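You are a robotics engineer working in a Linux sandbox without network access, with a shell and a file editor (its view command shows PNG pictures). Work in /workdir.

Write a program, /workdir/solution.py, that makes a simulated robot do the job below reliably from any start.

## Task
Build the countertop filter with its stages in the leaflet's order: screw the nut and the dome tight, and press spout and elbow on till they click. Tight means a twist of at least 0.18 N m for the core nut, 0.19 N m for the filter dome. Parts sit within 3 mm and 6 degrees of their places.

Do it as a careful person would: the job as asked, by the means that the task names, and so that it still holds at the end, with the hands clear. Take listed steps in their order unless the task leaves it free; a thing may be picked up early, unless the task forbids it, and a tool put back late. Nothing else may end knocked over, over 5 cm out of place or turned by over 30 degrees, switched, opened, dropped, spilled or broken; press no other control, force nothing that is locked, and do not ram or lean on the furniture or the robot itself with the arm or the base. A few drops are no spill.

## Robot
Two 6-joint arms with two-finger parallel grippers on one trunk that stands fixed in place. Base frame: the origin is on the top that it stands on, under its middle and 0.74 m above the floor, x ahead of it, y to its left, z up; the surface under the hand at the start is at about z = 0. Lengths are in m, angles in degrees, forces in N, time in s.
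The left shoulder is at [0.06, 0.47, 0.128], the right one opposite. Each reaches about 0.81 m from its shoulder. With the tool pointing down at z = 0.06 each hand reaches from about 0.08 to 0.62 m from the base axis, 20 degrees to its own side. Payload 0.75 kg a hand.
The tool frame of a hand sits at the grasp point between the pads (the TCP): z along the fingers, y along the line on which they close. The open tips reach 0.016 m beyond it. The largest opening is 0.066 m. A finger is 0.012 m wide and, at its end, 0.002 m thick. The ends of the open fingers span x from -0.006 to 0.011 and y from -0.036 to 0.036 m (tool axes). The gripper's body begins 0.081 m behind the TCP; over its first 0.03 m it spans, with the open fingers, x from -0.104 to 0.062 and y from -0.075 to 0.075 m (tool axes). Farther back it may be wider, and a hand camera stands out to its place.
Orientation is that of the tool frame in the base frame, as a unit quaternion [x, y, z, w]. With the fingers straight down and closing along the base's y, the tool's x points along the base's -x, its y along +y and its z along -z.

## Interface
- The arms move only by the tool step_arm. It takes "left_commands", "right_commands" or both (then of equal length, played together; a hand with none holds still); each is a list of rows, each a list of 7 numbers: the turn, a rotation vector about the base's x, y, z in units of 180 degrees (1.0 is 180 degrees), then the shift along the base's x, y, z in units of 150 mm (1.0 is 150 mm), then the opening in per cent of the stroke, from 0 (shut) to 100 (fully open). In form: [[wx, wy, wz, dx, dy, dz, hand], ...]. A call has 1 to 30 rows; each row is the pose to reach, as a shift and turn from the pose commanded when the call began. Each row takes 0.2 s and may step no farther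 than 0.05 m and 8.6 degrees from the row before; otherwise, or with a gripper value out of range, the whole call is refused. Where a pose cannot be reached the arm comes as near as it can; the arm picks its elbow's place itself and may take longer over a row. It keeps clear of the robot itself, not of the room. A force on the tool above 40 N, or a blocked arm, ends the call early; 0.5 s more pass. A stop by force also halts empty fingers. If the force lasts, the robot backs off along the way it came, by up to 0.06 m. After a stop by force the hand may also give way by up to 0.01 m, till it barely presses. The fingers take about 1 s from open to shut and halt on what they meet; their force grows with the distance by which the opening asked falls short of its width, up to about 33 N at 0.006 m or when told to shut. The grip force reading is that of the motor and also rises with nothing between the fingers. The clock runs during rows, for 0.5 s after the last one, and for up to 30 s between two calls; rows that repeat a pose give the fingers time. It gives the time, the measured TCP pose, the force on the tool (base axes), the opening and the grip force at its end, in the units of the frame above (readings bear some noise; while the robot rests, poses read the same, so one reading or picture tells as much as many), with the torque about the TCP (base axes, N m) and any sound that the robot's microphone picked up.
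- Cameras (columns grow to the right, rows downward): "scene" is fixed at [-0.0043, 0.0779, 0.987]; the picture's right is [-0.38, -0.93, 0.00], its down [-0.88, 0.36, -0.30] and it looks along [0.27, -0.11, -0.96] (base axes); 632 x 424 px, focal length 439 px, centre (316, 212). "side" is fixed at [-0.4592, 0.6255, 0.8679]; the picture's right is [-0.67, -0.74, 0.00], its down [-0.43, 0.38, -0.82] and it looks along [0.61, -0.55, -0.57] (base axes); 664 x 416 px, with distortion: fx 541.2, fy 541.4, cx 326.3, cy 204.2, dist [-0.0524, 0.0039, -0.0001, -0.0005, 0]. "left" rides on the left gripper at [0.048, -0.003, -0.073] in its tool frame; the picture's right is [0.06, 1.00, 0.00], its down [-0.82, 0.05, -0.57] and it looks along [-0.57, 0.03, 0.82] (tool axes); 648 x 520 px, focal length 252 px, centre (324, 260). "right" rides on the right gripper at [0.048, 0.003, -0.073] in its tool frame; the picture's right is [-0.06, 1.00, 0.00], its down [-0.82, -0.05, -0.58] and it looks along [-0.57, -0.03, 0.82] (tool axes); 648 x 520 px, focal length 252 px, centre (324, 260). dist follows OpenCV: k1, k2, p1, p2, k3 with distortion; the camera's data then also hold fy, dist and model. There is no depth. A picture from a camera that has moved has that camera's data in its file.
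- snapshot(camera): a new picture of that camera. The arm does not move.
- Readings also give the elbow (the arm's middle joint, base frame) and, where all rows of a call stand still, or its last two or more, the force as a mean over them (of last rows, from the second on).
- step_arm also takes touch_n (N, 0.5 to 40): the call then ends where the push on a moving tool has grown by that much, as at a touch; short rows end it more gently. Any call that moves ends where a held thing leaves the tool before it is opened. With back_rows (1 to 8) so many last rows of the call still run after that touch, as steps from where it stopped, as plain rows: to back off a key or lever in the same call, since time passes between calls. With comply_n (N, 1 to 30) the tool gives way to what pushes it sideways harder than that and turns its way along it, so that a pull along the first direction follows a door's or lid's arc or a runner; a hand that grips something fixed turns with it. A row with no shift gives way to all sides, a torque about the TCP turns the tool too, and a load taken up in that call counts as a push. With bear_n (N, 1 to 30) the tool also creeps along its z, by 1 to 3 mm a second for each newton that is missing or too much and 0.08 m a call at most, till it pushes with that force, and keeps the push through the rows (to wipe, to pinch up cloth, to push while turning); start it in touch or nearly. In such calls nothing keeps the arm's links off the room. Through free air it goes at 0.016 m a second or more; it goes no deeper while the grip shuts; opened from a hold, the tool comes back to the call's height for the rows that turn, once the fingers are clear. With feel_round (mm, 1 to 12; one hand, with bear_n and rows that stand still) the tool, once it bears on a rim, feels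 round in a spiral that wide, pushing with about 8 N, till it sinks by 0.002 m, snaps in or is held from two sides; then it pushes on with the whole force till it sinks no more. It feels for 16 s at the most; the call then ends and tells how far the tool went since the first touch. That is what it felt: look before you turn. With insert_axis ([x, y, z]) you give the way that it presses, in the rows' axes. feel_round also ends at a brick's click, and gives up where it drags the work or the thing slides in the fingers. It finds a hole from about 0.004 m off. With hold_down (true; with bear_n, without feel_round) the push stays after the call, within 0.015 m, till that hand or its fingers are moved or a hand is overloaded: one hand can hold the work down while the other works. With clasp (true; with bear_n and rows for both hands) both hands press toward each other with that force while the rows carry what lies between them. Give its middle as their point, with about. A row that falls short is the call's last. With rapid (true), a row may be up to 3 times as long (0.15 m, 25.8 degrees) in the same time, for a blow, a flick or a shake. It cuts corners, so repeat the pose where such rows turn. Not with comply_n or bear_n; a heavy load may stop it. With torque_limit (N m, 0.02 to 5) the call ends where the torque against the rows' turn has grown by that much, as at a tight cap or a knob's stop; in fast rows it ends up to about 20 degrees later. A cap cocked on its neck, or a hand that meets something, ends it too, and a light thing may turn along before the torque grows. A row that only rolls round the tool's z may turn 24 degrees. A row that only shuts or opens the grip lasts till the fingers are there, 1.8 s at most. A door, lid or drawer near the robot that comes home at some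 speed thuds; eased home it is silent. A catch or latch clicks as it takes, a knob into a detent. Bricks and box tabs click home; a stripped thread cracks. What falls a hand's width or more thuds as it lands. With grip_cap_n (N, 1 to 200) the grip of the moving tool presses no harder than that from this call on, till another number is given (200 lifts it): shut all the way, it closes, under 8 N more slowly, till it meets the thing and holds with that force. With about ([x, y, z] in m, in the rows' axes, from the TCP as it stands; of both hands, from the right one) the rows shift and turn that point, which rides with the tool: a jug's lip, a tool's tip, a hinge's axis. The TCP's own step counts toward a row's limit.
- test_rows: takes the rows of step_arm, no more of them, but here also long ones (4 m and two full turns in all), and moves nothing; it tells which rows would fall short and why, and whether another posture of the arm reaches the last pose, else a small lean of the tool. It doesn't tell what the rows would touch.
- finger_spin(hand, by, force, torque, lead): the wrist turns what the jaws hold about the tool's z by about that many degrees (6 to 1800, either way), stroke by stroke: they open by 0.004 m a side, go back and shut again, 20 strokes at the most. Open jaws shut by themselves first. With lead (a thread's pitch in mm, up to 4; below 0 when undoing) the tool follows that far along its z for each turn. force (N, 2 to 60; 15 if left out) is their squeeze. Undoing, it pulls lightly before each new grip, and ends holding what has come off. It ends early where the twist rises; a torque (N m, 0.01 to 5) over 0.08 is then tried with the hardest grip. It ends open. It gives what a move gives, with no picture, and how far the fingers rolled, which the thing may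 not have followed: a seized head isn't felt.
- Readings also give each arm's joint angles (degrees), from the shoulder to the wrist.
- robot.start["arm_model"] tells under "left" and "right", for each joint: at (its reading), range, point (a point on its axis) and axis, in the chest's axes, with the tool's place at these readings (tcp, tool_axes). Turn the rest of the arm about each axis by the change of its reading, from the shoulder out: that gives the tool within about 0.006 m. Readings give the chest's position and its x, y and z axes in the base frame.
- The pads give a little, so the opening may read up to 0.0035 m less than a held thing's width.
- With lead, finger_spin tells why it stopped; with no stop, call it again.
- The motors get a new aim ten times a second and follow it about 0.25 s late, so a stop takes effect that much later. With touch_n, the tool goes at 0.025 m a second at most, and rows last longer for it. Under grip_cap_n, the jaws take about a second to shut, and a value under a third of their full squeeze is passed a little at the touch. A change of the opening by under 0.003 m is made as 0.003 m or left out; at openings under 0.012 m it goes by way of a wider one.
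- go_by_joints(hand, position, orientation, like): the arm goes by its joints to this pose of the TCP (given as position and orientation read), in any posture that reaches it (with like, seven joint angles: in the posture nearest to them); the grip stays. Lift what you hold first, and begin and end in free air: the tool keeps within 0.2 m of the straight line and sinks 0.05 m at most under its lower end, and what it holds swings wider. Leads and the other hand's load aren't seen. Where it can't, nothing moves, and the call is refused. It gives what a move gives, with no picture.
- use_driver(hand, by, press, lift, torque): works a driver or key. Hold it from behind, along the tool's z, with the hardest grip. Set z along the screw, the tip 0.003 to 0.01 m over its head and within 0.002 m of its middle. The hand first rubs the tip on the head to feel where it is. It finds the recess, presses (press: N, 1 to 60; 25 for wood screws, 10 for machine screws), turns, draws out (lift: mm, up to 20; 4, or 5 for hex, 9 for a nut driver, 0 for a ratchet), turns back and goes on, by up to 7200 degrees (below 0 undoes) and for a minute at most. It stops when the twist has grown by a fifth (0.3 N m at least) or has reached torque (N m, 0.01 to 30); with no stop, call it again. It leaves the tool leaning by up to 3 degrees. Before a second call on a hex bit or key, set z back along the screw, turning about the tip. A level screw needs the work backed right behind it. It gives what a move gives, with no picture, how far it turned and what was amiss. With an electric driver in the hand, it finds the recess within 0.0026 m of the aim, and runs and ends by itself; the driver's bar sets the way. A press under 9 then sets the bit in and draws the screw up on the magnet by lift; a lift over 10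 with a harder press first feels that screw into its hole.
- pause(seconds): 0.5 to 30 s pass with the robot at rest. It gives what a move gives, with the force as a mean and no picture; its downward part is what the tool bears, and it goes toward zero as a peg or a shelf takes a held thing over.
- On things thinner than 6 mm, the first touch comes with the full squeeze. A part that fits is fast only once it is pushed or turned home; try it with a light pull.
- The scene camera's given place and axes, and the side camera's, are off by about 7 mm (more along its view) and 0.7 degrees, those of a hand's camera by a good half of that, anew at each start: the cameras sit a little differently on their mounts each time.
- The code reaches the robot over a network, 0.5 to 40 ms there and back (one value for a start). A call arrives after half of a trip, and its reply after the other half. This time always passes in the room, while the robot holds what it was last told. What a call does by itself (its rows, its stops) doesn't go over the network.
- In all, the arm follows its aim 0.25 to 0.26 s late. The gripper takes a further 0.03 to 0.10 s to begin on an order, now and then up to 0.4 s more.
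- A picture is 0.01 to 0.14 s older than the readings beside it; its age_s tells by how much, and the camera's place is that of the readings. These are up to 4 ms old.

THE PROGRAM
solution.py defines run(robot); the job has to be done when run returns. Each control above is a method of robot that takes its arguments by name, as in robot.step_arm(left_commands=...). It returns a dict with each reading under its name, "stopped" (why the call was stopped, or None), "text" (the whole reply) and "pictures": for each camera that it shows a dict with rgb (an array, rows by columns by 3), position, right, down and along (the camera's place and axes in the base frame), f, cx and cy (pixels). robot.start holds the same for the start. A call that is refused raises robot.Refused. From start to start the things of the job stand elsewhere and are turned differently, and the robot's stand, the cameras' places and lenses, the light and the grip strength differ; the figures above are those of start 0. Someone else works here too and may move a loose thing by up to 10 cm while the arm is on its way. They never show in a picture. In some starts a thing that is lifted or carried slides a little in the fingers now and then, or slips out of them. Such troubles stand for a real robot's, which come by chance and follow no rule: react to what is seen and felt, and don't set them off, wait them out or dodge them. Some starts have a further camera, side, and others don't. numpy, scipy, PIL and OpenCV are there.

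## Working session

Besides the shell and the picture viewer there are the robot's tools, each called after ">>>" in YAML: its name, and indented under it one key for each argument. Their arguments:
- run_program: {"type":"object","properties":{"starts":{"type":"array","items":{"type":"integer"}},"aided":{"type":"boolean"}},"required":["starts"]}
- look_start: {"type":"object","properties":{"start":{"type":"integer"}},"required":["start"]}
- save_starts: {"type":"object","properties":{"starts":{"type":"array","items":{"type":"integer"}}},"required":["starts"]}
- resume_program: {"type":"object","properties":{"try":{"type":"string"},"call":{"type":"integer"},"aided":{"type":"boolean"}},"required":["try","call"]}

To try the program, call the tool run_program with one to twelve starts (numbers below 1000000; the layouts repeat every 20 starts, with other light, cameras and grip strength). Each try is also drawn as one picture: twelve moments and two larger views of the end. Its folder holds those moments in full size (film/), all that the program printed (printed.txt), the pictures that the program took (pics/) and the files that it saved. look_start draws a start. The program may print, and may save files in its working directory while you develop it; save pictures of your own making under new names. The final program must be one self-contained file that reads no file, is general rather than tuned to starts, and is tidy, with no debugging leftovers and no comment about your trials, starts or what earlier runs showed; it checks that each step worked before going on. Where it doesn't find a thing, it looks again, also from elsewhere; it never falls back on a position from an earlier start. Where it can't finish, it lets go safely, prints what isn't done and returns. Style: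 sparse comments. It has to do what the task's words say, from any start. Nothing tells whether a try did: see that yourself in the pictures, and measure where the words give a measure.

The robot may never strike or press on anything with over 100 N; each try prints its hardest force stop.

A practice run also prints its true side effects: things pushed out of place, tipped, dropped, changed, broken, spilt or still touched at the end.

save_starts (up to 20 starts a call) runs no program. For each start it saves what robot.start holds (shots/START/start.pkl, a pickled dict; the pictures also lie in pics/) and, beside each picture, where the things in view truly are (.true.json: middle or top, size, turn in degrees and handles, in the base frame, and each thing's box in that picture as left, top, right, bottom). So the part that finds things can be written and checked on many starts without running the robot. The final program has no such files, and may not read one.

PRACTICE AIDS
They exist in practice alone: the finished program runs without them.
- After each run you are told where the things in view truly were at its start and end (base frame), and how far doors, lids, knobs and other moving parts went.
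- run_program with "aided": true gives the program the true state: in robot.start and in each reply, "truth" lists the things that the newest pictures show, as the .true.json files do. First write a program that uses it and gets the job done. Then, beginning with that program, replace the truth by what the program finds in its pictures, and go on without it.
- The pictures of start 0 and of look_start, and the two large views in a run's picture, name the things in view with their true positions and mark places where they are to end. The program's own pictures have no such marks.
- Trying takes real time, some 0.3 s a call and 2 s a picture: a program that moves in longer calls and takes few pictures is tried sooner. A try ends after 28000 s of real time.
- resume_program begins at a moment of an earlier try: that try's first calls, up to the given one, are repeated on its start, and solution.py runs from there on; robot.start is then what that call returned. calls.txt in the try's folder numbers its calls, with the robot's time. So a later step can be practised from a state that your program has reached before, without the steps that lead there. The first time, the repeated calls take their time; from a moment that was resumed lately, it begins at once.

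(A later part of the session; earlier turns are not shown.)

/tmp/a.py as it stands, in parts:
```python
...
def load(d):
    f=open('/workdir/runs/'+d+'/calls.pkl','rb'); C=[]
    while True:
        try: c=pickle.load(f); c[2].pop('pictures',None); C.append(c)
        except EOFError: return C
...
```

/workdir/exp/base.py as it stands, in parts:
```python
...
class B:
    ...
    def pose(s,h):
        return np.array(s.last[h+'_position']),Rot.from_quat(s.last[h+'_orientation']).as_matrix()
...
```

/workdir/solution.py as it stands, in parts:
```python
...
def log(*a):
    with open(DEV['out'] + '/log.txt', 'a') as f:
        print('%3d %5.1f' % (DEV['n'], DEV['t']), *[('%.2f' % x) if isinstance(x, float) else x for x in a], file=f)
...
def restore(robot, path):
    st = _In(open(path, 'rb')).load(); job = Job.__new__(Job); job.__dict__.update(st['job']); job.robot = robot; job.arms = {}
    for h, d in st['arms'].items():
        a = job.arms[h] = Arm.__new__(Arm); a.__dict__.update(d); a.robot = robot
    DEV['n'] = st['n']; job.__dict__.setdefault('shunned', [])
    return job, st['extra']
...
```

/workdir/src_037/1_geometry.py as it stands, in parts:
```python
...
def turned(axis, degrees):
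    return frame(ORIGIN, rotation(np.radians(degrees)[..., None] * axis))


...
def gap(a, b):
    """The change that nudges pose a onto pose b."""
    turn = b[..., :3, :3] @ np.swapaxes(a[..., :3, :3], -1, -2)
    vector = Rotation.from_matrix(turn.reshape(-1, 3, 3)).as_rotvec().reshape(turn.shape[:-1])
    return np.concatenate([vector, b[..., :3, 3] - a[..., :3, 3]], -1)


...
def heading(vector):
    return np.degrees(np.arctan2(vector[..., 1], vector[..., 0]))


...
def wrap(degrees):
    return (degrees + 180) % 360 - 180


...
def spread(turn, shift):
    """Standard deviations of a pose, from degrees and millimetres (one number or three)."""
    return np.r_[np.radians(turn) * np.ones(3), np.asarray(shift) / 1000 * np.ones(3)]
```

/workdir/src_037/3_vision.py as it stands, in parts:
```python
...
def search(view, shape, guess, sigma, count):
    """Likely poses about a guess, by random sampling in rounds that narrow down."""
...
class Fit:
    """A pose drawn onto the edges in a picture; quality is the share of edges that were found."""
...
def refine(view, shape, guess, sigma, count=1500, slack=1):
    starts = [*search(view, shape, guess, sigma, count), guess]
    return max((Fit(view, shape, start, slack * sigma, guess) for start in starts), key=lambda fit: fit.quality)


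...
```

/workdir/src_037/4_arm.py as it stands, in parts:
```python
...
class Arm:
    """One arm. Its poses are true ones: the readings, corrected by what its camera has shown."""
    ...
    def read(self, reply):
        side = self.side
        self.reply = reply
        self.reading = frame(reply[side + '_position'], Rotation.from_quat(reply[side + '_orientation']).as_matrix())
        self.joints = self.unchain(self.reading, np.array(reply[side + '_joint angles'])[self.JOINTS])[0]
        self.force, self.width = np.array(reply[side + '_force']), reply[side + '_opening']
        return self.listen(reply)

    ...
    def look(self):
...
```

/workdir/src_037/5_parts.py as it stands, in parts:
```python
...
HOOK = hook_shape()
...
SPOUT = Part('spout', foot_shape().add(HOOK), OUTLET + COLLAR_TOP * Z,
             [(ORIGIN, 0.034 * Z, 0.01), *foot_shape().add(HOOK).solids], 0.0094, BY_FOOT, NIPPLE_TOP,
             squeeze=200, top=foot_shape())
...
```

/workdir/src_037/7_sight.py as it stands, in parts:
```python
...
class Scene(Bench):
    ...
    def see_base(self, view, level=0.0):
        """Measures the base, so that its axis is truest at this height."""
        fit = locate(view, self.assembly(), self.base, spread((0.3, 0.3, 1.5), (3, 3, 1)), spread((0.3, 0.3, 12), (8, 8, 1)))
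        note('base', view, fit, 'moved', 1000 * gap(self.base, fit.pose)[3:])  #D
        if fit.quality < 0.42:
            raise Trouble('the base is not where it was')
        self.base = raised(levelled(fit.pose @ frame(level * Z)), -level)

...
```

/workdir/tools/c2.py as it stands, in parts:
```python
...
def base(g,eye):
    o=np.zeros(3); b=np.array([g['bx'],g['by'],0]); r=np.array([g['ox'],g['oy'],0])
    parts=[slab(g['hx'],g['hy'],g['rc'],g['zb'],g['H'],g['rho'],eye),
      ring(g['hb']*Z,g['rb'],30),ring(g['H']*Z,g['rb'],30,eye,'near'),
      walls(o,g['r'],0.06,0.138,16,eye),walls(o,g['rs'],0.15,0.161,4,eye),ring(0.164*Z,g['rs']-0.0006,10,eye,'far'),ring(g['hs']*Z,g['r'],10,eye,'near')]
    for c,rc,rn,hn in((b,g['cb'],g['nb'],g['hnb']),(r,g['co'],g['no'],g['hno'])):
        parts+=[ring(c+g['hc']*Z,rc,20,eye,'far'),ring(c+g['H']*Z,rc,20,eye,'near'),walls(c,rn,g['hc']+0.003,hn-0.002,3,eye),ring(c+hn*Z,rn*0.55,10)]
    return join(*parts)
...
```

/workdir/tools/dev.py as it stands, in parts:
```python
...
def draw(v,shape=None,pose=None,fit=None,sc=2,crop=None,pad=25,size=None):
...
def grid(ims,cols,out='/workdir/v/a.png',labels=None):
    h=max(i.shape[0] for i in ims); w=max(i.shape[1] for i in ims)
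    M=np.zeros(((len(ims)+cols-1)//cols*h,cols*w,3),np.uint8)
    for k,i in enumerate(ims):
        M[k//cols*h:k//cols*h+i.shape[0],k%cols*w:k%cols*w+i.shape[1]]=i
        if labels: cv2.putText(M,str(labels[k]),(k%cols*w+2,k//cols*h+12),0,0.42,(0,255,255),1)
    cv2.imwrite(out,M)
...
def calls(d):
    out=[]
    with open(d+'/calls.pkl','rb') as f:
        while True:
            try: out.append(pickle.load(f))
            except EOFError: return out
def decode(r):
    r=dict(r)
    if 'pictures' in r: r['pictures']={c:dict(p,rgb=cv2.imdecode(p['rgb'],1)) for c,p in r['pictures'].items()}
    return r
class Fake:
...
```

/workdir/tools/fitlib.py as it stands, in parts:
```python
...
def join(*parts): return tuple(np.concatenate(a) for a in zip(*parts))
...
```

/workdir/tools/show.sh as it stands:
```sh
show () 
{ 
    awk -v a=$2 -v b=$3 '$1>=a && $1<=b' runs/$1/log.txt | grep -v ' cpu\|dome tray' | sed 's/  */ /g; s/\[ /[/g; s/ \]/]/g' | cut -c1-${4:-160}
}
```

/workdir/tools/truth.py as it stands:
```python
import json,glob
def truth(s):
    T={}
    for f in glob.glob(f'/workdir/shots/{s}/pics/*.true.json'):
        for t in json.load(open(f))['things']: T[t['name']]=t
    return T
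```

```bash
cd /workdir; cat > tools/abs2.py <<'E'
exec(open('/workdir/tools/dev.py').read())
np.set_printoptions(precision=1,suppress=True,linewidth=220)
L=calls('/workdir/runs/'+sys.argv[1])
for n in range(int(sys.argv[2]),int(sys.argv[3])+1):
    name,k,r=L[n]
    if name!='step_arm': print(n,name); continue
    print(n,'t %.1f'%r['t'],1000*np.array(r['right_position']),'F',r['right_force'],'T',r['right_ft_torque'],'q',r['right_joint angles'],'w',r['right_opening'],r['right_gripper_force'],[l[:90] for l in r['text'].split('\n') if 'allow' in l and l.startswith('right')])
E
python3 tools/abs2.py 037_start40 568 582;python3 tools/abs2.py 037_start50 493 507; ls runs/037_start40/pics | tail -40 | tr '\n' ' '
```

```text
568 t 855.5 [235.7 -59.3 180.1] F [-1.9, -2.6, 7.1] T [0.23, 0.2, -0.01] q [66.1, 16.9, 0.0, 76.5, 1.6, 85.7, -164.1] w 0.0566 32.9 ["right joints allow a turn about the tool's z of: [340.0, -10.0]"]
569 t 863.8 [235.4 -60.1 175.4] F [-1.7, -4.0, -0.6] T [0.22, 0.01, 0.15] q [66.4, 16.6, 0.0, 77.9, 1.0, 84.3, 164.8] w 0.0563 31.0 ["right joints allow a turn about the tool's z of: [10.0, -340.0]"]
570 t 864.7 [235.4 -60.1 175.5] F [0.0, 2.2, 0.0] T [0.09, -0.06, 0.14] q [66.4, 16.7, 0.0, 77.8, 1.0, 84.5, 164.9] w 0.0563 31.0 ["right joints allow a turn about the tool's z of: [10.0, -340.0]"]
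571 t 865.6 [234.1 -60.5 175.2] F [-1.9, -1.7, -6.1] T [0.1, 0.08, 0.11] q [66.4, 16.7, 0.0, 77.8, 1.2, 84.7, 164.9] w 0.0658 0.0 ["right joints allow a turn about the tool's z of: [10.0, -340.0]"]
572 snapshot
573 t 867.4 [235.9 -61.9 175.7] F [-6.5, -11.9, -13.9] T [0.13, 0.31, 0.03] q [66.1, 17.4, 0.0, 76.7, 1.3, 86.3, 164.8] w 0.0658 0.1 ["right joints allow a turn about the tool's z of: [10.0, -340.0]"]
574 t 868.4 [248.8 -61.6 192.7] F [0.5, 0.9, -5.0] T [0.05, 0.07, -0.05] q [64.9, 16.6, 0.0, 74.5, 0.7, 86.8, 164.5] w 0.0661 0.0 ["right joints allow a turn about the tool's z of: [10.0, -340.0]"]
575 t 869.5 [246.  -59.5 187.1] F [4.0, -1.8, 4.5] T [0.09, -0.16, -0.04] q [65.2, 16.9, 0.0, 75.2, 0.9, 85.9, 164.3] w 0.0661 0.3 ["right joints allow a turn about the tool's z of: [10.0, -340.0]"]
576 t 870.4 [245.2 -61.6 183. ] F [5.5, -3.4, 5.9] T [0.11, -0.17, 0.11] q [65.2, 17.4, 0.0, 75.3, 0.8, 86.6, 164.4] w 0.0661 0.1 ["right joints allow a turn about the tool's z of: [10.0, -340.0]"]
577 t 871.3 [244.  -63.1 182.2] F [12.5, 8.3, 4.7] T [-0.13, -0.3, 0.04] q [65.3, 17.1, 0.0, 75.9, 0.9, 86.5, 164.6] w 0.0661 0.1 ["right joints allow a turn about the tool's z of: [10.0, -340.0]"]
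578 t 872.2 [243.9 -62.6 182.3] F [4.7, -10.4, 1.8] T [-0.14, -0.41, -0.09] q [65.3, 17.0, 0.0, 75.9, 1.0, 86.3, 164.4] w 0.0661 0.1 ["right joints allow a turn about the tool's z of: [10.0, -340.0]"]
579 t 873.1 [244.1 -62.1 182.3] F [12.4, 7.0, 5.6] T [-0.17, -0.22, -0.04] q [65.3, 17.1, 0.0, 75.9, 1.0, 86.2, 164.2] w 0.0661 0.5 ["right joints allow a turn about the tool's z of: [10.0, -340.0]"]
580 t 876.6 [219.7 -56.3 179.6] F [-3.1, -7.9, -2.6] T [0.02, 0.05, -0.11] q [67.3, 17.5, 0.0, 75.8, 3.4, 87.5, -164.4] w 0.0661 0.1 ["right joints allow a turn about the tool's z of: [340.0, -10.0]"]
581 t 877.8 [236.7 -57.7 179.4] F [3.9, 9.6, 2.3] T [-0.06, 0.09, -0.15] q [66.3, 17.5, 0.0, 75.8, 1.0, 86.0, -166.4] w 0.0661 0.1 ["right joints allow a turn about the tool's z of: [340.0, 0.0]"]
582 t 878.7 [238.3 -59.1 178.8] F [1.8, 5.1, 0.1] T [0.1, -0.1, 0.1] q [65.9, 17.4, 0.0, 76.0, 1.4, 86.0, -166.0] w 0.0661 0.1 ["right joints allow a turn about the tool's z of: [340.0, -10.0]"]
493 t 767.9 [361.1 -60.8 181.9] F [-2.4, -3.2, 3.8] T [0.17, -0.15, 0.0] q [53.2, 31.6, 0.0, 52.8, 1.2, 95.1, -164.2] w 0.0567 28.6 ["right joints allow a turn about the tool's z of: [340.0, -10.0]"]
494 t 773.4 [353.7 -61.  178.5] F [-1.4, -0.2, 8.7] T [-0.22, 0.18, 0.13] q [53.5, 32.5, 0.0, 52.0, 2.2, 97.3, 164.3] w 0.0564 28.3 ["right joints allow a turn about the tool's z of: [10.0, -340.0]"]
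495 t 774.4 [354.  -60.7 178.7] F [-4.2, -2.7, 0.8] T [-0.13, 0.38, 0.09] q [53.5, 32.5, 0.0, 52.0, 2.1, 97.2, 164.9] w 0.0564 28.2 ["right joints allow a turn about the tool's z of: [10.0, -340.0]"]
496 t 775.3 [357.5 -60.1 178.1] F [1.9, 3.7, -4.0] T [-0.18, -0.16, 0.03] q [53.4, 32.5, 0.0, 52.0, 1.7, 96.5, 164.9] w 0.066 0.1 ["right joints allow a turn about the tool's z of: [10.0, -340.0]"]
497 snapshot
498 t 778.7 [357.4 -59.7 178.4] F [13.8, 14.5, -1.2] T [-0.06, -0.07, 0.09] q [53.4, 31.2, 0.0, 54.2, 1.6, 94.2, 165.1] w 0.066 0.0 ["right joints allow a turn about the tool's z of: [10.0, -340.0]"]
499 t 779.6 [355.3 -60.4 179. ] F [4.1, 3.0, -12.6] T [0.08, -0.38, 0.11] q [53.7, 31.1, 0.0, 54.2, 1.4, 94.6, 165.9] w 0.0657 0.1 ["right joints allow a turn about the tool's z of: [0.0, -340.0]"]
500 t 780.5 [352.4 -59.4 180.5] F [1.5, -0.6, -17.1] T [-0.04, -0.48, -0.11] q [53.9, 31.1, 0.0, 54.0, 1.5, 95.1, 165.6] w 0.0657 0.0 ["right joints allow a turn about the tool's z of: [10.0, -340.0]"]
501 t 781.5 [352.9 -57.4 181.8] F [12.1, 13.9, -8.7] T [-0.19, -0.3, -0.07] q [54.0, 31.1, 0.0, 53.8, 1.6, 94.8, 165.6] w 0.0657 0.1 ["right joints allow a turn about the tool's z of: [10.0, -340.0]"]
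502 t 782.4 [352.8 -57.3 182. ] F [11.6, 14.5, -8.9] T [-0.17, -0.31, -0.1] q [54.0, 31.0, 0.0, 53.8, 1.6, 94.8, 165.5] w 0.0657 0.1 ["right joints allow a turn about the tool's z of: [10.0, -340.0]"]
503 t 783.3 [351.9 -58.3 181.9] F [13.5, 18.2, -6.4] T [-0.12, -0.26, -0.05] q [54.0, 30.6, 0.0, 54.5, 1.6, 94.3, 165.1] w 0.066 0.0 ["right joints allow a turn about the tool's z of: [10.0, -340.0]"]
504 t 784.2 [352.  -58.2 181.9] F [8.1, 10.9, -9.8] T [0.09, -0.31, 0.01] q [54.1, 30.6, 0.0, 54.6, 1.6, 94.2, 165.1] w 0.066 0.0 ["right joints allow a turn about the tool's z of: [10.0, -340.0]"]
505 t 787.8 [345.  -54.7 198.5] F [-0.8, -1.2, -3.9] T [0.05, -0.12, -0.06] q [55.0, 28.3, 0.0, 55.2, 1.4, 93.4, -164.3] w 0.066 0.0 ["right joints allow a turn about the tool's z of: [340.0, -10.0]"]
506 t 788.9 [354.8 -60.1 188.8] F [-6.8, -7.0, -2.3] T [0.03, -0.02, -0.08] q [53.6, 29.9, 0.0, 54.4, 1.6, 94.2, -166.1] w 0.066 0.1 ["right joints allow a turn about the tool's z of: [340.0, 0.0]"]
507 t 789.8 [354.1 -60.  183.2] F [-6.9, -10.7, -5.0] T [0.07, -0.1, 0.05] q [53.7, 30.8, 0.0, 53.9, 1.7, 94.9, -165.4] w 0.066 0.1 ["right joints allow a turn about the tool's z of: [340.0, -10.0]"]
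753_right.json 753_right.png 755_right.json 755_right.png 757_right.json 757_right.png 759_right.json 759_right.png 785_right.json 785_right.png 788_right.json 788_right.png 790_right.json 790_right.png 800_right.json 800_right.png 804_right.json 804_right.png 809_right.json 809_right.png 811_right.json 811_right.png 816_right.json 816_right.png 823_right.json 823_right.png 833_right.json 833_right.png 845_right.json 845_right.png 858_right.json 858_right.png 871_right.json 871_right.png 881_right.json 881_right.png 894_right.json 894_right.png 904_right.json 904_right.png 
```

```bash
cd /workdir; python3 tools/fits.py 3 0.5 0,0,1296,1040 037_start40/556_seated 037_start40/572_seated 037_start50/497_seated 2>&1 | tail -3; cat tools/fits.py
```

```text
import sys,cv2,numpy as np
# usage: fits.py cols scale x0,y0,x1,y1(orig px) run/name ...
cols,sc=int(sys.argv[1]),float(sys.argv[2]); box=[2*int(v) for v in sys.argv[3].split(',')]
ims=[]
for a in sys.argv[4:]:
    r,n=a.split('/'); im=cv2.imread(f'/workdir/runs/{r}/fits/{n}.jpg')[box[1]:box[3],box[0]:box[2]]
    im=cv2.resize(im,None,fx=sc/2,fy=sc/2,interpolation=cv2.INTER_AREA if sc<2 else cv2.INTER_CUBIC); cv2.putText(im,a,(3,14),0,0.5,(0,255,255),1); ims.append(im)
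while len(ims)%cols: ims.append(0*ims[0])
cv2.imwrite('/workdir/v/a.png',np.vstack([np.hstack(ims[i:i+cols]) for i in range(0,len(ims),cols)]))
```

```bash
cd /workdir; python3 tools/fits.py 3 1.5 150,150,500,520 037_start40/556_seated 037_start40/572_seated 037_start50/497_seated
```

```text
(no output)
```

View /workdir/v/a.png

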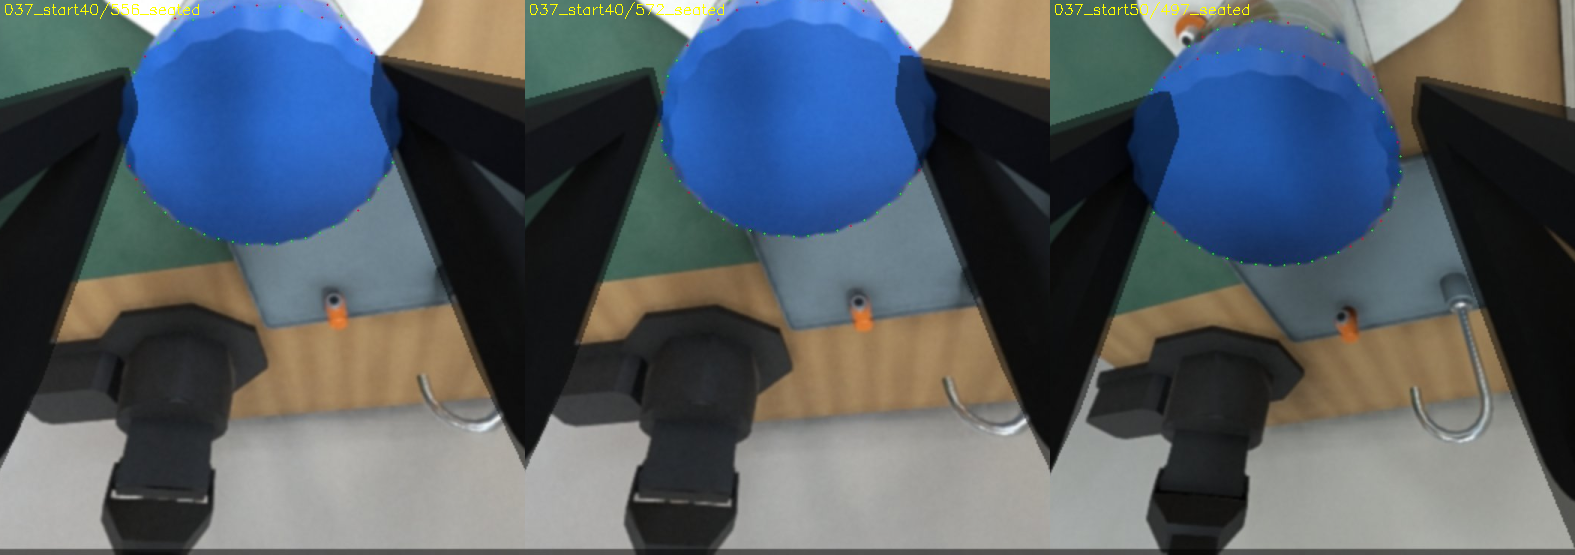

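```bash
cd /workdir; . tools/show.sh; awk '/===== spout/{f=1} /===== inlet/{f=0} f' runs/037_start46/log.txt | sed 's/  */ /g; s/\[ /[/g; s/ \]/]/g' | cut -c1-170 | grep -v "travel\|settle"; for s in 40 41 42 43 44 45 46 47 48 49 51; do echo $s $(awk '/===== spout/{f=1} /===== inlet/{f=0} f' runs/037_start$s/log.txt | grep askew | awk '{print $4}'); done
```

```text
599 893.5 ===== spout
603 898.9 see spout: the spout is not to be seen
607 907.2 spot spout q 0.91 n 165 c 0.55 [384.72 -363.3 3.97] tilt [-2.82 -0.13] yaw -87.5 hook 0.85 lead 0.23 [-86.59 -87.46]
607 907.2 plan spout [5] 0.00 3.99
607 907.2 detour 0.03
610 928.3 spout q 0.81 n 146 c 0.68 [381.76 -361.58 3.81] tilt [-1.77 -0.57] yaw -87.0 moved [-2.96 1.73 -0.15]
612 931.4 lower 4.98 push 0.0 [-2.2 4.44] [0.14 -0.11 -0.14] [1.4 -1.1 2.4] 30.90
613 933.0 lower -0.34 push -0.4 [0.55 0.3] [-0.05 -0.09 0.17] [1.9 -0.6 2.8] 30.90
614 934.1 gripped 8.10 32.60
617 938.5 held q 0.78 n 102 c 0.60 [-0.15 -0.18 -0.13] tilt [0.12 -0.1] yaw 0.0 turned [0.1 0.12 0.]
617 938.5 base q 0.73 n 348 c 0.18 [296.96 -69.74 0.1] tilt [0.09 0.49] yaw -96.9 moved [0.53 -1.93 -0.]
617 938.5 misplaced [17.18 59.91 0.53]
621 942.9 held q 0.81 n 102 c 0.55 [-0.11 -0.17 -0.03] tilt [-0.09 -0.12] yaw -0.0 turned [0.12 -0.09 0.]
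621 942.9 base q 0.75 n 319 c 0.17 [296.78 -69.46 -0.01] tilt [0.03 0.39] yaw -96.7 moved [-0.28 -0.23 -0.1]
621 942.9 misplaced [0.91 48.43 0.51]
621 942.9 ===== spout above
621 942.9 lower 17.02 push 1.6 [0.43 0.08] [0.05 -0.51 0.34] [-5.2 -5.7 -1.7] 8.10
622 945.6 lower 16.00 push 2.9 [-0.65 -0.88] [-0.22 0.13 0.04] [2.7 0.2 2.6] 8.10
622 945.6 missed [-0.91 -0.12] next [0.5 0.]
625 948.0 held q 0.75 n 103 c 0.57 [-0.09 -0.19 -0.19] tilt [0.05 -0.14] yaw 0.0 turned [0.14 0.05 0.]
625 948.0 base q 0.76 n 346 c 0.18 [296.79 -69.65 0.01] tilt [0.07 0.5] yaw -96.7 moved [-0.02 -0.51 0.02]
625 948.0 misplaced [2.87 55.49 0.41]
629 953.1 lower 23.52 push 1.0 [-0.59 -0.01] [0.09 0.29 -0.29] [-1.5 0.9 -4.6] 8.10
630 954.5 lower 20.21 push 0.6 [-2.6 -1.39] [-0.21 0.25 0.06] [1.2 1.6 3.6] 8.10
631 955.8 lower 15.99 push 1.1 [-0.11 0.15] [-0.18 -0.06 0.2] [0.3 0.5 2.3] 8.10
632 957.1 lower 11.52 push -0.2 [-0.27 1.07] [0.1 -0.14 0.37] [1. 1.6 2.5] 8.10
633 958.5 lower 10.50 push 2.7 [-0.72 0.29] [-0.25 0.09 0.11] [-1.6 -3.6 7.] 8.10
634 959.5 lower 10.50 push 6.0 [-0.72 0.29] [-0.25 0.09 0.11] [-0.8 -3. 10.2] 8.10
634 959.5 missed [0.64 -1.17] next [0.5 0.5]
637 962.1 held q 0.77 n 102 c 0.56 [-0.11 -0.23 -0.12] tilt [0.3 -0.3] yaw 0.0 turned [0.3 0.3 -0.]
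637 962.1 base q 0.77 n 320 c 0.19 [296.81 -69.33 0.12] tilt [0.06 0.4] yaw -96.7 moved [-0.04 -0.17 0.11]
637 962.1 misplaced [2.05 46.83 0.36]
642 967.9 lower 17.80 push 1.2 [-0.43 0.03] [0.26 0.2 -0.18] [5.3 5.6 -1.5] 8.10
643 969.3 lower 11.88 push -1.9 [0.5 0.07] [0.18 -0.09 0.04] [0.2 1.3 2.9] 8.10
644 970.6 lower 8.94 push 1.0 [1.02 -0.19] [-0.35 -0.1 0.05] [0.5 2.3 3.2] 8.10
645 972.0 lower 4.96 push 0.1 [0.46 0.44] [-0.21 -0.02 -0.14] [-0.1 1.8 4.] 8.10
646 973.3 lower 0.51 push -0.2 [0.17 0.24] [0.12 0.08 -0.15] [-0.2 1.8 4.4] 8.10
647 973.3 held q 0.81 n 102 c 0.47 [-0.36 -0.12 0.18] tilt [-1.61 -0.56] yaw -0.0 turned [0.56 -1.61 -0.]
647 973.3 base q 0.66 n 251 c 0.19 [297.27 -69.5 0.] tilt [-0.03 0.36] yaw -96.8 moved [-0.09 -0.99 -0.11]
647 973.3 misplaced [1.16 31.87 1.77]
651 980.4 base q 0.77 n 343 c 0.20 [296.91 -69.24 0.37] tilt [0.33 0.36] yaw -96.9 moved [-0.34 0.07 0.37]
651 980.4 seated q 0.88 n 120 c 0.59 [269.87 -127.4 31.6] tilt [-3.86 -1.85] yaw -96.7 off [0.21 1. 1.83] [1.85 -3.86 0.07]
653 986.6 base q 0.74 n 682 c 0.07 [298.16 -67.86 0.8] tilt [-0.11 0.16] yaw -97.1 moved [1.25 1.37 0.44]
655 990.6 base q 0.71 n 715 c 0.07 [298. -68.27 0.69] tilt [-0.12 0.1] yaw -96.9 moved [-0.15 -0.4 -0.12]
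655 990.6 spot spout q 0.76 n 162 c 0.18 [271.15 -126.82 31.47] tilt [-4.19 -2.05] yaw -93.9 hook 0.70 lead 0.10 [-93.71 -93.93]
655 990.6 askew 3.05
655 990.6 ===== spout loose
655 990.6 come to spout right [1.61 76.97]
657 998.1 base q 0.79 n 428 c 0.16 [297.06 -69.34 0.23] tilt [0.45 -0.05] yaw -96.8 moved [-0.95 -1.07 -0.45]
657 998.1 seated q 0.89 n 119 c 0.47 [270.38 -127.67 31.55] tilt [-3.97 -2.27] yaw -93.8 off [0.54 0.86 1.92] [2.17 -4.03 2.95]
659 1002.0 lower 2.17 push -2.3 [1.89 5.17] [0.32 -0.21 -0.15] [-5.8 -5.9 1.] 29.10
660 1003.3 lower 0.53 push -1.0 [-1.31 -1.19] [-0.31 0.24 0.14] [-3.3 -4.1 2.3] 29.10
666 1009.2 gripped 8.10 33.30
667 1010.4 lower 10.32 push 0.5 [-0.4 -0.77] [0.15 0.23 0.01] [-4.8 -2.4 1.3] 8.10
668 1011.8 lower 10.03 push 3.2 [-0.69 -0.61] [-0.35 0.23 -0.07] [-0.1 -0.4 10.] 8.10
669 1012.9 >> step_arm ['heard: snap']
669 1012.9 lower 8.61 push 7.3 [-0.2 0.91] [-0.09 -0.03 -0.07] [-1. -0.7 12.] 8.10
673 1016.5 base q 0.76 n 350 c 0.16 [297.06 -69.06 -0.29] tilt [0.36 0.11] yaw -96.9 moved [0.01 0.28 -0.53]
673 1016.5 seated q 0.90 n 119 c 0.51 [269.77 -127.82 29.87] tilt [0.36 -0.41] yaw -96.8 off [-0. 0.39 0.76] [0.41 0.35 0.1]
40 1.01
41 0.59
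42 5.65
43 3.11
44 0.75
45 9.28
46 3.05
47 2.02
48 40.72 0.77
49 0.35
51 5.57
```

```bash
cd /workdir; cat runs/037_start46/printed.txt | head; cat runs/037_start46/calls.txt | tail -3; cat src/3_vision.py | sed -n 60,214p; ls runs/037_start46/*.pkl | tail -8; ls runs/037_start46/fits | awk -F_ '$1>=650' | tr '\n' ' '
```

```text
738 1128.6 s step_arm
739 1128.6 s snapshot
740 1135.5 s step_arm
    sine = np.minimum(edges[:, 12:] / np.linalg.norm(points, axis=-1, keepdims=True), 0.9)
    return points + edges[:, 12:] * (across * np.sqrt(1 - sine ** 2) - sight * sine), across, shows


def hidden(points, eye, solids):
    steps = np.r_[0.002:0.02:0.002, 0.02:0.16:0.004][:, None, None]
    samples = points + steps * unit(eye - points)
    behind = np.zeros(len(points), bool)
    for a, b, radius in solids:
        axis = unit(b - a)
        along = (samples - a) @ axis
        aside = np.linalg.norm(samples - a - along[..., None] * axis, axis=-1)
        behind |= ((along > 3e-4) & (along < np.linalg.norm(b - a) - 3e-4) & (aside < radius - 6e-4)).any(0)
    return behind


def colour_match(view, shape, poses):
    local = (inverse(view.place) @ poses).astype(np.float32)
    total = np.ones(len(poses))
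    for colour, spots in shape.spots.items():
        points = transform(local, spots[:, :3])
        at = view.index(view.pixels(points))
        seen = ((rotate(local, spots[:, 3:]) * unit(points)).sum(-1) < -0.15) & view.free[at]
        total *= ((view.likeness(colour)[at] * seen).sum(1) + 0.25) / (seen.sum(1) + 1)
    return total ** (1 / max(len(shape.spots), 1))


def edge_match(view, edges, poses, blur):
    scores = []
    for chunk in np.array_split(poses, 1 + len(poses) * len(edges) // 200000):
        points, across, shows = outline(edges.astype(np.float32), (inverse(view.place) @ chunk).astype(np.float32))
        at = view.index(view.pixels(points))
        normal = unit(across[..., :2])
        agree = (view.edge_field(blur)[at] * (normal[..., 0] - 1j * normal[..., 1]) ** 2).real
        seen = shows & view.free[at]
        scores.append((agree * seen).sum(1) / np.maximum(seen.sum(1), 0.5 * shows.sum(1) + 1))
    return np.maximum(np.concatenate(scores), 0)


def match(view, shape, poses, size, samples=100):
    """How well each of the poses fits the picture, overlooking errors of about this size."""
    shown = outline(shape.edges, inverse(view.place) @ poses[::1 + len(poses) // 12])[2].any(0)
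    edges = np.random.default_rng(0).permutation(shape.edges[shown])[:samples]
    away = np.linalg.norm(poses[:, :3, 3].mean(0) - view.place[:3, 3])
    blur = float(np.clip(np.round(size * view.focal / away), 1, 5))
    colour, scores = colour_match(view, shape, poses), np.zeros(len(poses))
    likely = colour >= 0.35 * colour.max()
    scores[likely] = edge_match(view, edges, poses[likely], blur) * colour[likely]
    return scores


def search(view, shape, guess, sigma, count):
    """Likely poses about a guess, by random sampling in rounds that narrow down."""
    random = np.random.default_rng(0)
    changes, likely = np.zeros((1, 6)), []
    for scale, size in ((1, 0.002), (0.4, 0.0013), (0.15, 0.0007)):
        trials = changes[random.integers(len(changes), size=count)] + scale * random.normal(size=(count, 6))
        trials = np.r_[changes, trials]
        scores = match(view, shape, nudge(guess, trials * sigma), size) * np.exp(-0.01 * (trials ** 2).sum(1))
        changes = trials[np.argsort(-scores)[:8]]
        likely = [*changes[:1 if likely else 3], *likely]
    return nudge(guess, np.array(likely) * sigma)


def nearest_edges(view, pixels, normals, width):
    """Offsets along the normals to the most likely edges, and those edges' contrast."""
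    steps = np.arange(-width - 1.5, width + 1.6, 0.5)
    profile = 0
    for aside in (-1, 0, 1):
        grid = pixels[:, None] + steps[:, None] * normals[:, None] + aside * normals[:, None, ::-1] * [1, -1]
        profile += cv2.remap(view.image, grid.astype(np.float32), None, cv2.INTER_CUBIC,
                             borderMode=cv2.BORDER_REPLICATE) / 3
    slope = np.linalg.norm(profile[:, 2:] - profile[:, :-2], axis=2) / (profile.mean((1, 2))[:, None] + 25)
    before, here, after, steps = slope[:, :-2], slope[:, 1:-1], slope[:, 2:], steps[2:-2]
    merit = ((here >= before) & (here > after)) * np.sqrt(here) * np.exp(-0.5 * (steps / width) ** 2)
    best = np.arange(len(pixels)), merit.argmax(1)
    bend = np.minimum(before[best] - 2 * here[best] + after[best], -1e-9)
    offsets = steps[best[1]] + np.clip(0.25 * (before[best] - after[best]) / bend, -0.5, 0.5)
    return offsets, here[best] * (merit[best] > 0)


class Fit:
    """A pose drawn onto the edges in a picture; quality is the share of edges that were found."""

    def __init__(self, view, shape, start, sigma, prior):
        self.pose, self.quality, self.colour, self.count = start, 0.0, 0.0, 0
        for width in (5, 3, 2, 2):
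            if not (measured := self.measure(view, shape, width)):
                return
            slopes, offsets, weights = measured
            slopes, change = slopes * sigma, np.zeros(6)
            for k in range(6):
                scale = max(0.4, 0.5 * width * 0.7 ** k)
                robust = weights / (1 + ((offsets - slopes @ change) / scale) ** 2) ** 2 / 0.36
                normal = slopes.T @ (slopes * robust[:, None]) + np.eye(6)
                change = np.linalg.solve(normal, slopes.T @ (robust * offsets) + gap(self.pose, prior) / sigma)
            self.pose = nudge(self.pose, change * sigma)
        self.count = max(len(offsets), 40)
        self.quality = np.sum((np.abs(offsets - slopes @ change) < 1.0) & (weights > 0.08)) / self.count
        self.information = normal / np.outer(sigma, sigma)
        self.colour = colour_match(view, shape, self.pose[None])[0]

    def measure(self, view, shape, width):
        local = inverse(view.place) @ self.pose
        points, across, seen = outline(shape.edges, local)
        pixels = view.pixels(points)
        seen &= view.free[view.index(pixels)]
        seen[seen] = ~hidden(transform(inverse(local), points[seen]), inverse(local)[:3, 3], shape.solids)
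        if not seen.any():
            return None
        points, across = points[seen], across[seen]
        offsets, contrast = nearest_edges(view, pixels[seen], unit(across[:, :2]), width)
        gain = view.focal / points[:, 2] / np.linalg.norm(across[:, :2], axis=1)
        pull = rotate(view.place, across * gain[:, None])
        arms = transform(view.place, points) - self.pose[:3, 3]
        self.marks = getattr(self, 'marks', {}); self.marks[id(view)] = pixels[seen], offsets, contrast  #D
        fine = 1 / np.hypot(1, 1.5 * shape.roughness * gain)
        return np.c_[np.cross(arms, pull), pull] * fine[:, None], offsets * fine, np.clip(contrast / 0.12, 0, 1) ** 2


def refine(view, shape, guess, sigma, count=1500, slack=1):
    starts = [*search(view, shape, guess, sigma, count), guess]
    return max((Fit(view, shape, start, slack * sigma, guess) for start in starts), key=lambda fit: fit.quality)


def locate(view, shape, guess, near, far, slack=1):
    """The fit near a guess or, if that is poor and there is a clearly better one, farther from it."""
    fit = refine(view, shape, guess, near, 1500, slack)
    if fit.quality < 0.7:
        other = refine(view, shape, guess, far, 8000, slack)
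        if other.quality > max(fit.quality + 0.1, 0.7 * (fit.quality > 0.45)):
            log('   (wide search, near had %.2f)' % fit.quality)  #D
            return other
    return fit


def scan(view, shape, low, high, height, yaws, step, keep=4):
    """The best upright poses, well apart, of a thing that stands in this rectangle."""
    xs, ys = np.meshgrid(np.arange(low[0], high[0], step), np.arange(low[1], high[1], step))
    places = np.c_[xs.ravel(), ys.ravel(), np.full(xs.size, height)]
    middle = shape.edges[:, :3].mean(0)[2] * Z
    places = places[view.free[view.index(view.project(places + middle))]]
    if not len(places):
        return []
    poses = np.concatenate([upright(places, yaw) for yaw in yaws])
    if shape.spots:
        colour = np.concatenate([colour_match(view, shape, c) for c in np.array_split(poses, 1 + len(poses) // 20000)])
        poses = poses[np.argsort(-colour)[:20000]]
    scores = match(view, shape, poses, step / 2, 110)
    found = []
    while len(found) < keep and scores.max() > 0:
        best = poses[scores.argmax()]
        found.append((scores.max(), best))
        scores[np.linalg.norm(poses[:, :3, 3] - best[:3, 3], axis=1) < 0.02] = 0
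    return found
runs/037_start46/ck_599_spout.pkl
runs/037_start46/ck_621_spout_above.pkl
runs/037_start46/ck_655_spout_loose.pkl
runs/037_start46/ck_673_inlet_elbow.pkl
runs/037_start46/ck_691_inlet_elbow_above.pkl
runs/037_start46/ck_710_inlet_elbow_loose.pkl
runs/037_start46/ck_726_inlet_elbow_loose.pkl
runs/037_start46/trace.pkl
651_base.jpg 651_seated.jpg 653_base.jpg 655_base.jpg 655_spot_spout.jpg 657_base.jpg 657_seated.jpg 673_base.jpg 673_seated.jpg 675_spot_inlet_elbow.jpg 677_inlet_elbow.jpg 686_base.jpg 686_held.jpg 691_base.jpg 691_held.jpg 697_base.jpg 697_held.jpg 705_base.jpg 705_held.jpg 709_base.jpg 709_seated.jpg 713_base.jpg 713_seated.jpg 726_base.jpg 726_seated.jpg 728_base.jpg 728_seated.jpg 739_base.jpg 739_seated.jpg 
```

```bash
cd /workdir; cat > tools/sp1.py <<'E'
exec(open('/workdir/tools/dev.py').read())
def views(d,ck,lo,hi):
    L=calls(d); job,_=restore(Fake(decode(L[0][2])),glob.glob(d+'/ck_*'+ck+'*')[0]); out=[]
    for n in range(lo,min(hi,len(L)-1)+1):
        name,k,r=L[n]
        if name=='step_arm':
            for a in job.arms.values(): a.read(r)
        elif name=='snapshot' and k['camera']!='scene':
            a=job.arms[k['camera']]
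            class R:
                def snapshot(s,camera): return decode(r)
            a.robot=R(); out.append((n,a.look()))
    return job,out
if __name__=='__main__':
    d='/workdir/runs/'+sys.argv[1]
    job,V=views(d,'spout_loose',int(sys.argv[2]),int(sys.argv[3])); ims=[]
    for n,v in V:
        try: job.see_base(v)
        except Trouble: continue
        res=[]
        for yaw in range(-10,16,3):
            g=job.base@SPOUT.seat@turned(Z,yaw)
            f=refine(v,SPOUT.shape,g,spread((2.5,2.5,2),1),300)
            h=Fit(v,HOOK,f.pose,spread(.05,.05),f.pose)
            res.append((f.quality*f.count,h.quality*h.count,f))
        res.sort(key=lambda r:-r[0]); f=res[0][2]; o=gap(job.base@SPOUT.seat,f.pose)
        print(n,'n %.0f hook %.0f'%res[0][:2],'yaw %.1f'%wrap(heading(f.pose[:,0])-heading(job.base[:,0])),np.degrees(o[:2]),1000*o[3:],[round(float(wrap(heading(r[2].pose[:,0])-heading(job.base[:,0]))),1) for r in res[1:4]])
        ims.append(draw(v,fit=f,crop='auto',size=380))
    grid(ims,4,labels=[n for n,_ in V])
E
python3 tools/sp1.py 037_start46 648 740
```

```text
651 n 123 hook 19 yaw -7.0 [ 1.37 -4.5 ] [-0.3   1.86  0.27] [2.2, 10.6, -3.6]
653 n 124 hook 30 yaw -1.9 [-0.63 -2.32] [1.55 1.27 0.41] [-1.1, 3.7, 9.7]
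655 n 122 hook 37 yaw 4.5 [ 1.48 -4.21] [ 0.49  0.85 -0.12] [3.7, 3.4, 3.2]
657 n 127 hook 20 yaw -1.3 [ 1.88 -4.04] [0.47 1.24 1.41] [10.9, 4.9, 2.0]
673 n 130 hook 19 yaw -10.0 [-0.43  0.24] [ 0.01  1.43 -0.82] [-1.3, 4.9, -4.2]
677 n 106 hook 12 yaw 3.4 [ 1.38 -0.35] [-0.11 -0.04  0.97] [5.3, 10.1, 0.7]
686 n 0 hook 0 yaw -10.0 [0. 0.] [0. 0. 0.] [-7.0, -4.0, -1.0]
691 n 0 hook 0 yaw -10.0 [0. 0.] [0. 0. 0.] [-7.0, -4.0, -1.0]
697 n 0 hook 0 yaw -10.0 [0. 0.] [0. 0. 0.] [-7.0, -4.0, -1.0]
705 n 0 hook 0 yaw -10.0 [0. 0.] [0. 0. 0.] [-7.0, -4.0, -1.0]
709 n 0 hook 0 yaw -10.0 [0. 0.] [0. 0. 0.] [-7.0, -4.0, -1.0]
713 n 75 hook 11 yaw -0.8 [-4.73  5.  ] [ 0.59  0.77 -0.24] [8.3, -3.8, -10.0]
726 n 41 hook 11 yaw -4.0 [0.37 5.66] [-0.1   0.09  0.32] [-10.0, 5.0, 8.0]
728 n 0 hook 0 yaw -10.0 [0. 0.] [0. 0. 0.] [-7.0, -4.0, -1.0]
739 n 0 hook 0 yaw -10.0 [0.16 1.69] [ 0.13 -0.02  0.01] [-7.0, -4.0, -1.0]
```

View /workdir/v/a.png

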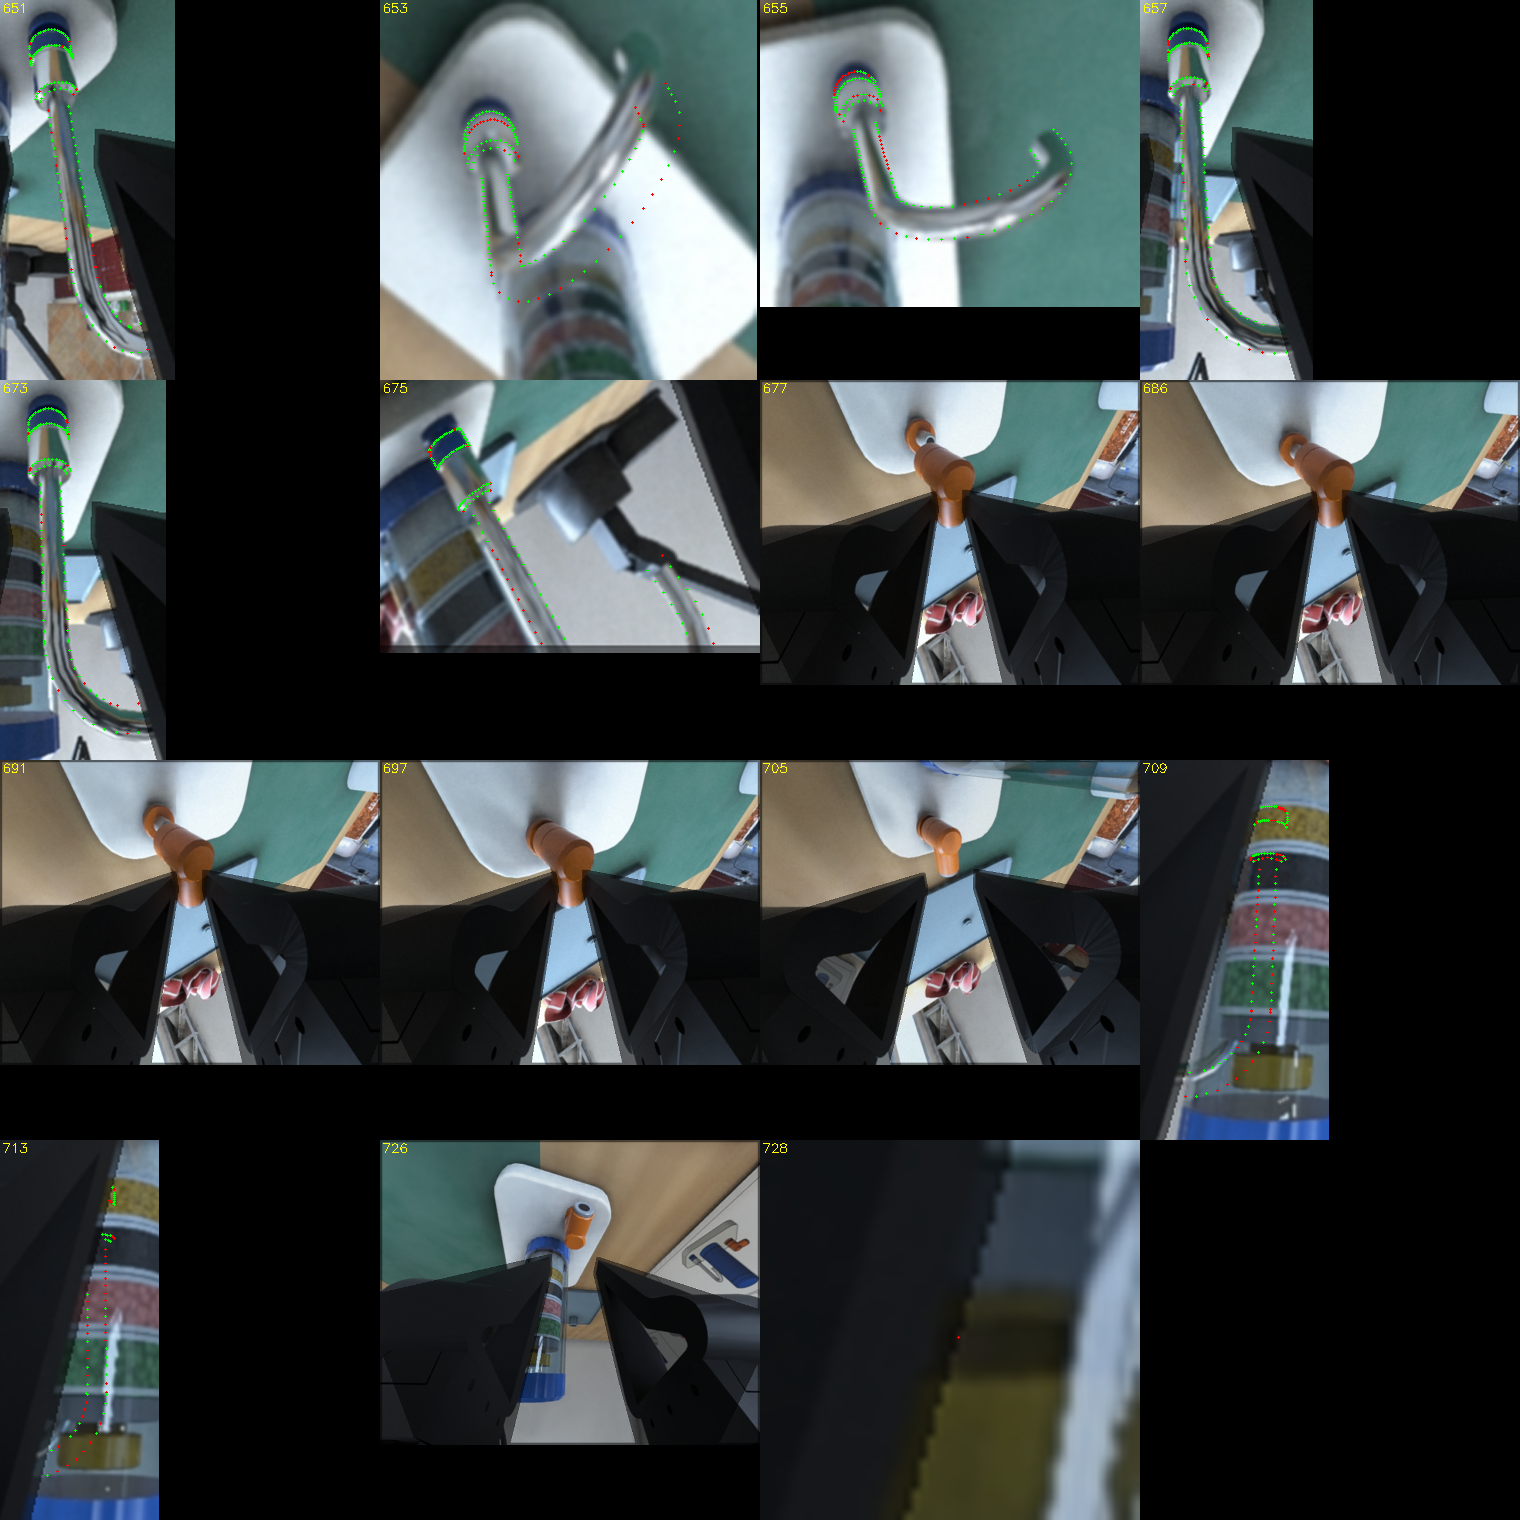

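```bash
cd /workdir; cat > tools/sp2.py <<'E'
import glob,re
for d in sorted(glob.glob('/workdir/runs/03[0-6]*')):
    try: L=open(d+'/log.txt').read().split('\n')
    except: continue
    out=[]; sp=None; on=False; b=None
    for l in L:
        if '===== spout' in l: on=True
        if '===== inlet' in l: on=False
        if not on: continue
        m=re.search(r'TRUE (spout|filter base) .* yaw (\S+) tilt (\S+)',l)
        if m:
            if m[1]=='spout': sp=(float(m[2]),m[3])
            else: b=float(m[2])
            if sp and b is not None: out.append('T%.0f/%s'%((sp[0]-b+180)%360-180,sp[1])); sp=b=None
        if 'askew' in l: out.append('m'+l.split()[-1])
        if 'spot spout' in l: ls=l
        if 'snap' in l: out.append('SNAP')
    if out: print(d[-11:],' '.join(out))
E
python3 tools/sp2.py
```

```text
030_start10 T-9/13
/031_start0 T-2/4 SNAP T-2/0
/031_start1 T2/3 SNAP T1/0
031_start10 T0/1 SNAP T-1/0
031_start12 T1/2 SNAP T1/0
031_start13 T1/1 T0/5 SNAP T-5/0
031_start14 T0/2 T2/5 SNAP T2/0
031_start16 T-78/2 SNAP T-77/0
/031_start3 T-2/1 SNAP T-2/0
/031_start4 T-1/0 SNAP T-1/0
/031_start5 T2/1 SNAP T2/0
/031_start7 T2/23 T-72/94
/031_start8 T-9/19 T-78/91
/033_start1 T-1/1 T-3/5 m6.31 SNAP T3/0 m1.96
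033_start10 T0/2 T2/5 m4.40 SNAP T0/0 m0.79
033_start12 T0/0 T-1/5 m0.19 SNAP T0/0 m0.79
033_start13 T3/2 T1/5 m1.38 SNAP T1/0 m1.36
033_start16 T3/2 T6/5 m4.98 SNAP T0/0 m0.78
033_start17 T5/4 T8/5 m8.46 SNAP T-1/0 m1.31
033_start19 T2/0 T3/5 m1.13 SNAP T2/0 m0.75
/033_start2 T1/1 T0/5 m0.09 SNAP T0/0 m0.75
/033_start3 T4/1 T3/5 m2.91 SNAP T0/0 m0.27
/033_start6 T-2/1 T2/5 m2.79 SNAP T1/0 m1.09
/033_start7 T2/0 T4/5 m3.89 SNAP T0/0 m0.87
/033_start8 T-1/1 T-4/5 m4.06 SNAP T-2/0 m2.19
034_start21 T-7/2 T-6/5 m6.67 SNAP T1/0
034_start22 T0/0 T-1/5 m0.41 SNAP T0/0
034_start23 T0/1 T-3/5 m1.96 SNAP T-1/0
034_start29 T-1/3 T-4/5 m2.27 m3.43 SNAP T-1/0
034_start31 T1/1 T3/5 m2.70 SNAP T0/0
034_start35 T1/0 T0/5 m0.07 SNAP T0/0
034_start37 T2/0 T4/5 m4.56 SNAP T0/0
034_start39 T-1/1 T-2/5 m1.62 SNAP T3/0
035_start23 T0/1 T3/5 m3.11 SNAP T-1/0
035_start24 T2/1 T4/5 m2.74 SNAP T2/0
035_start26 T0/0 T2/5 m1.84 SNAP T2/0
035_start28 T-45/1 T-44/5 m44.01 T-11/6 m10.57 SNAP T-2/0
035_start29 T0/3 T4/5 m4.05 SNAP T1/0
035_start32 T0/3 T0/5 m0.13 SNAP T0/0
035_start35 T-6/3 T-3/5 m3.73 SNAP T1/0
035_start39 T1/1 T2/5 m1.27 SNAP T1/0
```

```bash
cd /workdir; for d in runs/03[457]*; do echo ${d#runs/} $(grep -B1 "askew" $d/log.txt | grep "spot spout" | sed 's/.*tilt/tilt/; s/  */ /g' | sed 's/tilt.*hook/hook/'); done; python3 - <<'E'
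exec(open('/workdir/tools/dev.py').read())
st=pickle.load(open('/workdir/shots/3/start.pkl','rb'))
for s in ('left','right'):
    a=Arm(Fake(st),s); print(a.axes[5],a.home[:3,2])
E
```

```text
034_start21 hook 0.79 lead 0.13 [-160.49 -161.22]
034_start22 hook 0.84 lead 0.21 [-20.14 -19.62]
034_start23 hook 0.76 lead 0.08 [-37.73 -36.24]
034_start24
034_start26
034_start28
034_start29 hook 0.60 lead 0.07 [130.66 130.55 128.3 ] hook 0.58 lead 0.12 [128.73 129.25]
034_start31 hook 0.60 lead 0.06 [137.23 136.9 137.19]
034_start32
034_start35 hook 0.72 lead 0.10 [161.01 161.95 160.97]
034_start37 hook 0.78 lead 0.15 [163.61 165.25]
034_start39 hook 0.79 lead 0.12 [-157.37 -156.88]
035_start23 hook 0.71 lead 0.19 [-35.05 -33.69]
035_start24 hook 0.67 lead 0.15 [102.38 102.61 102.32]
035_start26 hook 0.75 lead 0.18 [-93.04 -93.26]
035_start28 hook 0.86 lead 0.27 [-39.6 -39.95] hook 0.81 lead 0.17 [-6.25 -6.43]
035_start29 hook 0.56 lead 0.07 [135.02 138.85 136.84 139.24]
035_start32 hook 0.79 lead 0.13 [-46.28 -46.72]
035_start35 hook 0.69 lead 0.14 [153.29 153.99]
035_start39 hook 0.85 lead 0.18 [-159.03 -158.79]
037_start40 hook 0.66 lead 0.09 [150.27 150.01]
037_start41 hook 0.70 lead 0.13 [-155.46 -154.96]
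037_start42 hook 0.79 lead 0.15 [-15.84 -15.21]
037_start43 hook 0.67 lead 0.19 [-31.43 -29.98]
037_start44 hook 0.71 lead 0.12 [94.65 94.53 94.81]
037_start45 hook 0.73 lead 0.11 [95.16 95.12]
037_start46 hook 0.70 lead 0.10 [-93.71 -93.93]
037_start47 hook 0.77 lead 0.14 [-109.63 -109.04]
037_start48 hook 0.86 lead 0.29 [-36.48 -36.48] hook 0.77 lead 0.17 [4.84 5.32]
037_start49 hook 0.66 lead 0.11 [131.54 131.62]
037_start50
037_start51 hook 0.69 lead 0.13 [151.73 152.07]
[ 0.02 -0.01  1.  ] [-0.02  0.01 -1.  ]
[-0.02 -0.   -1.  ] [-0.02 -0.   -1.  ]
```

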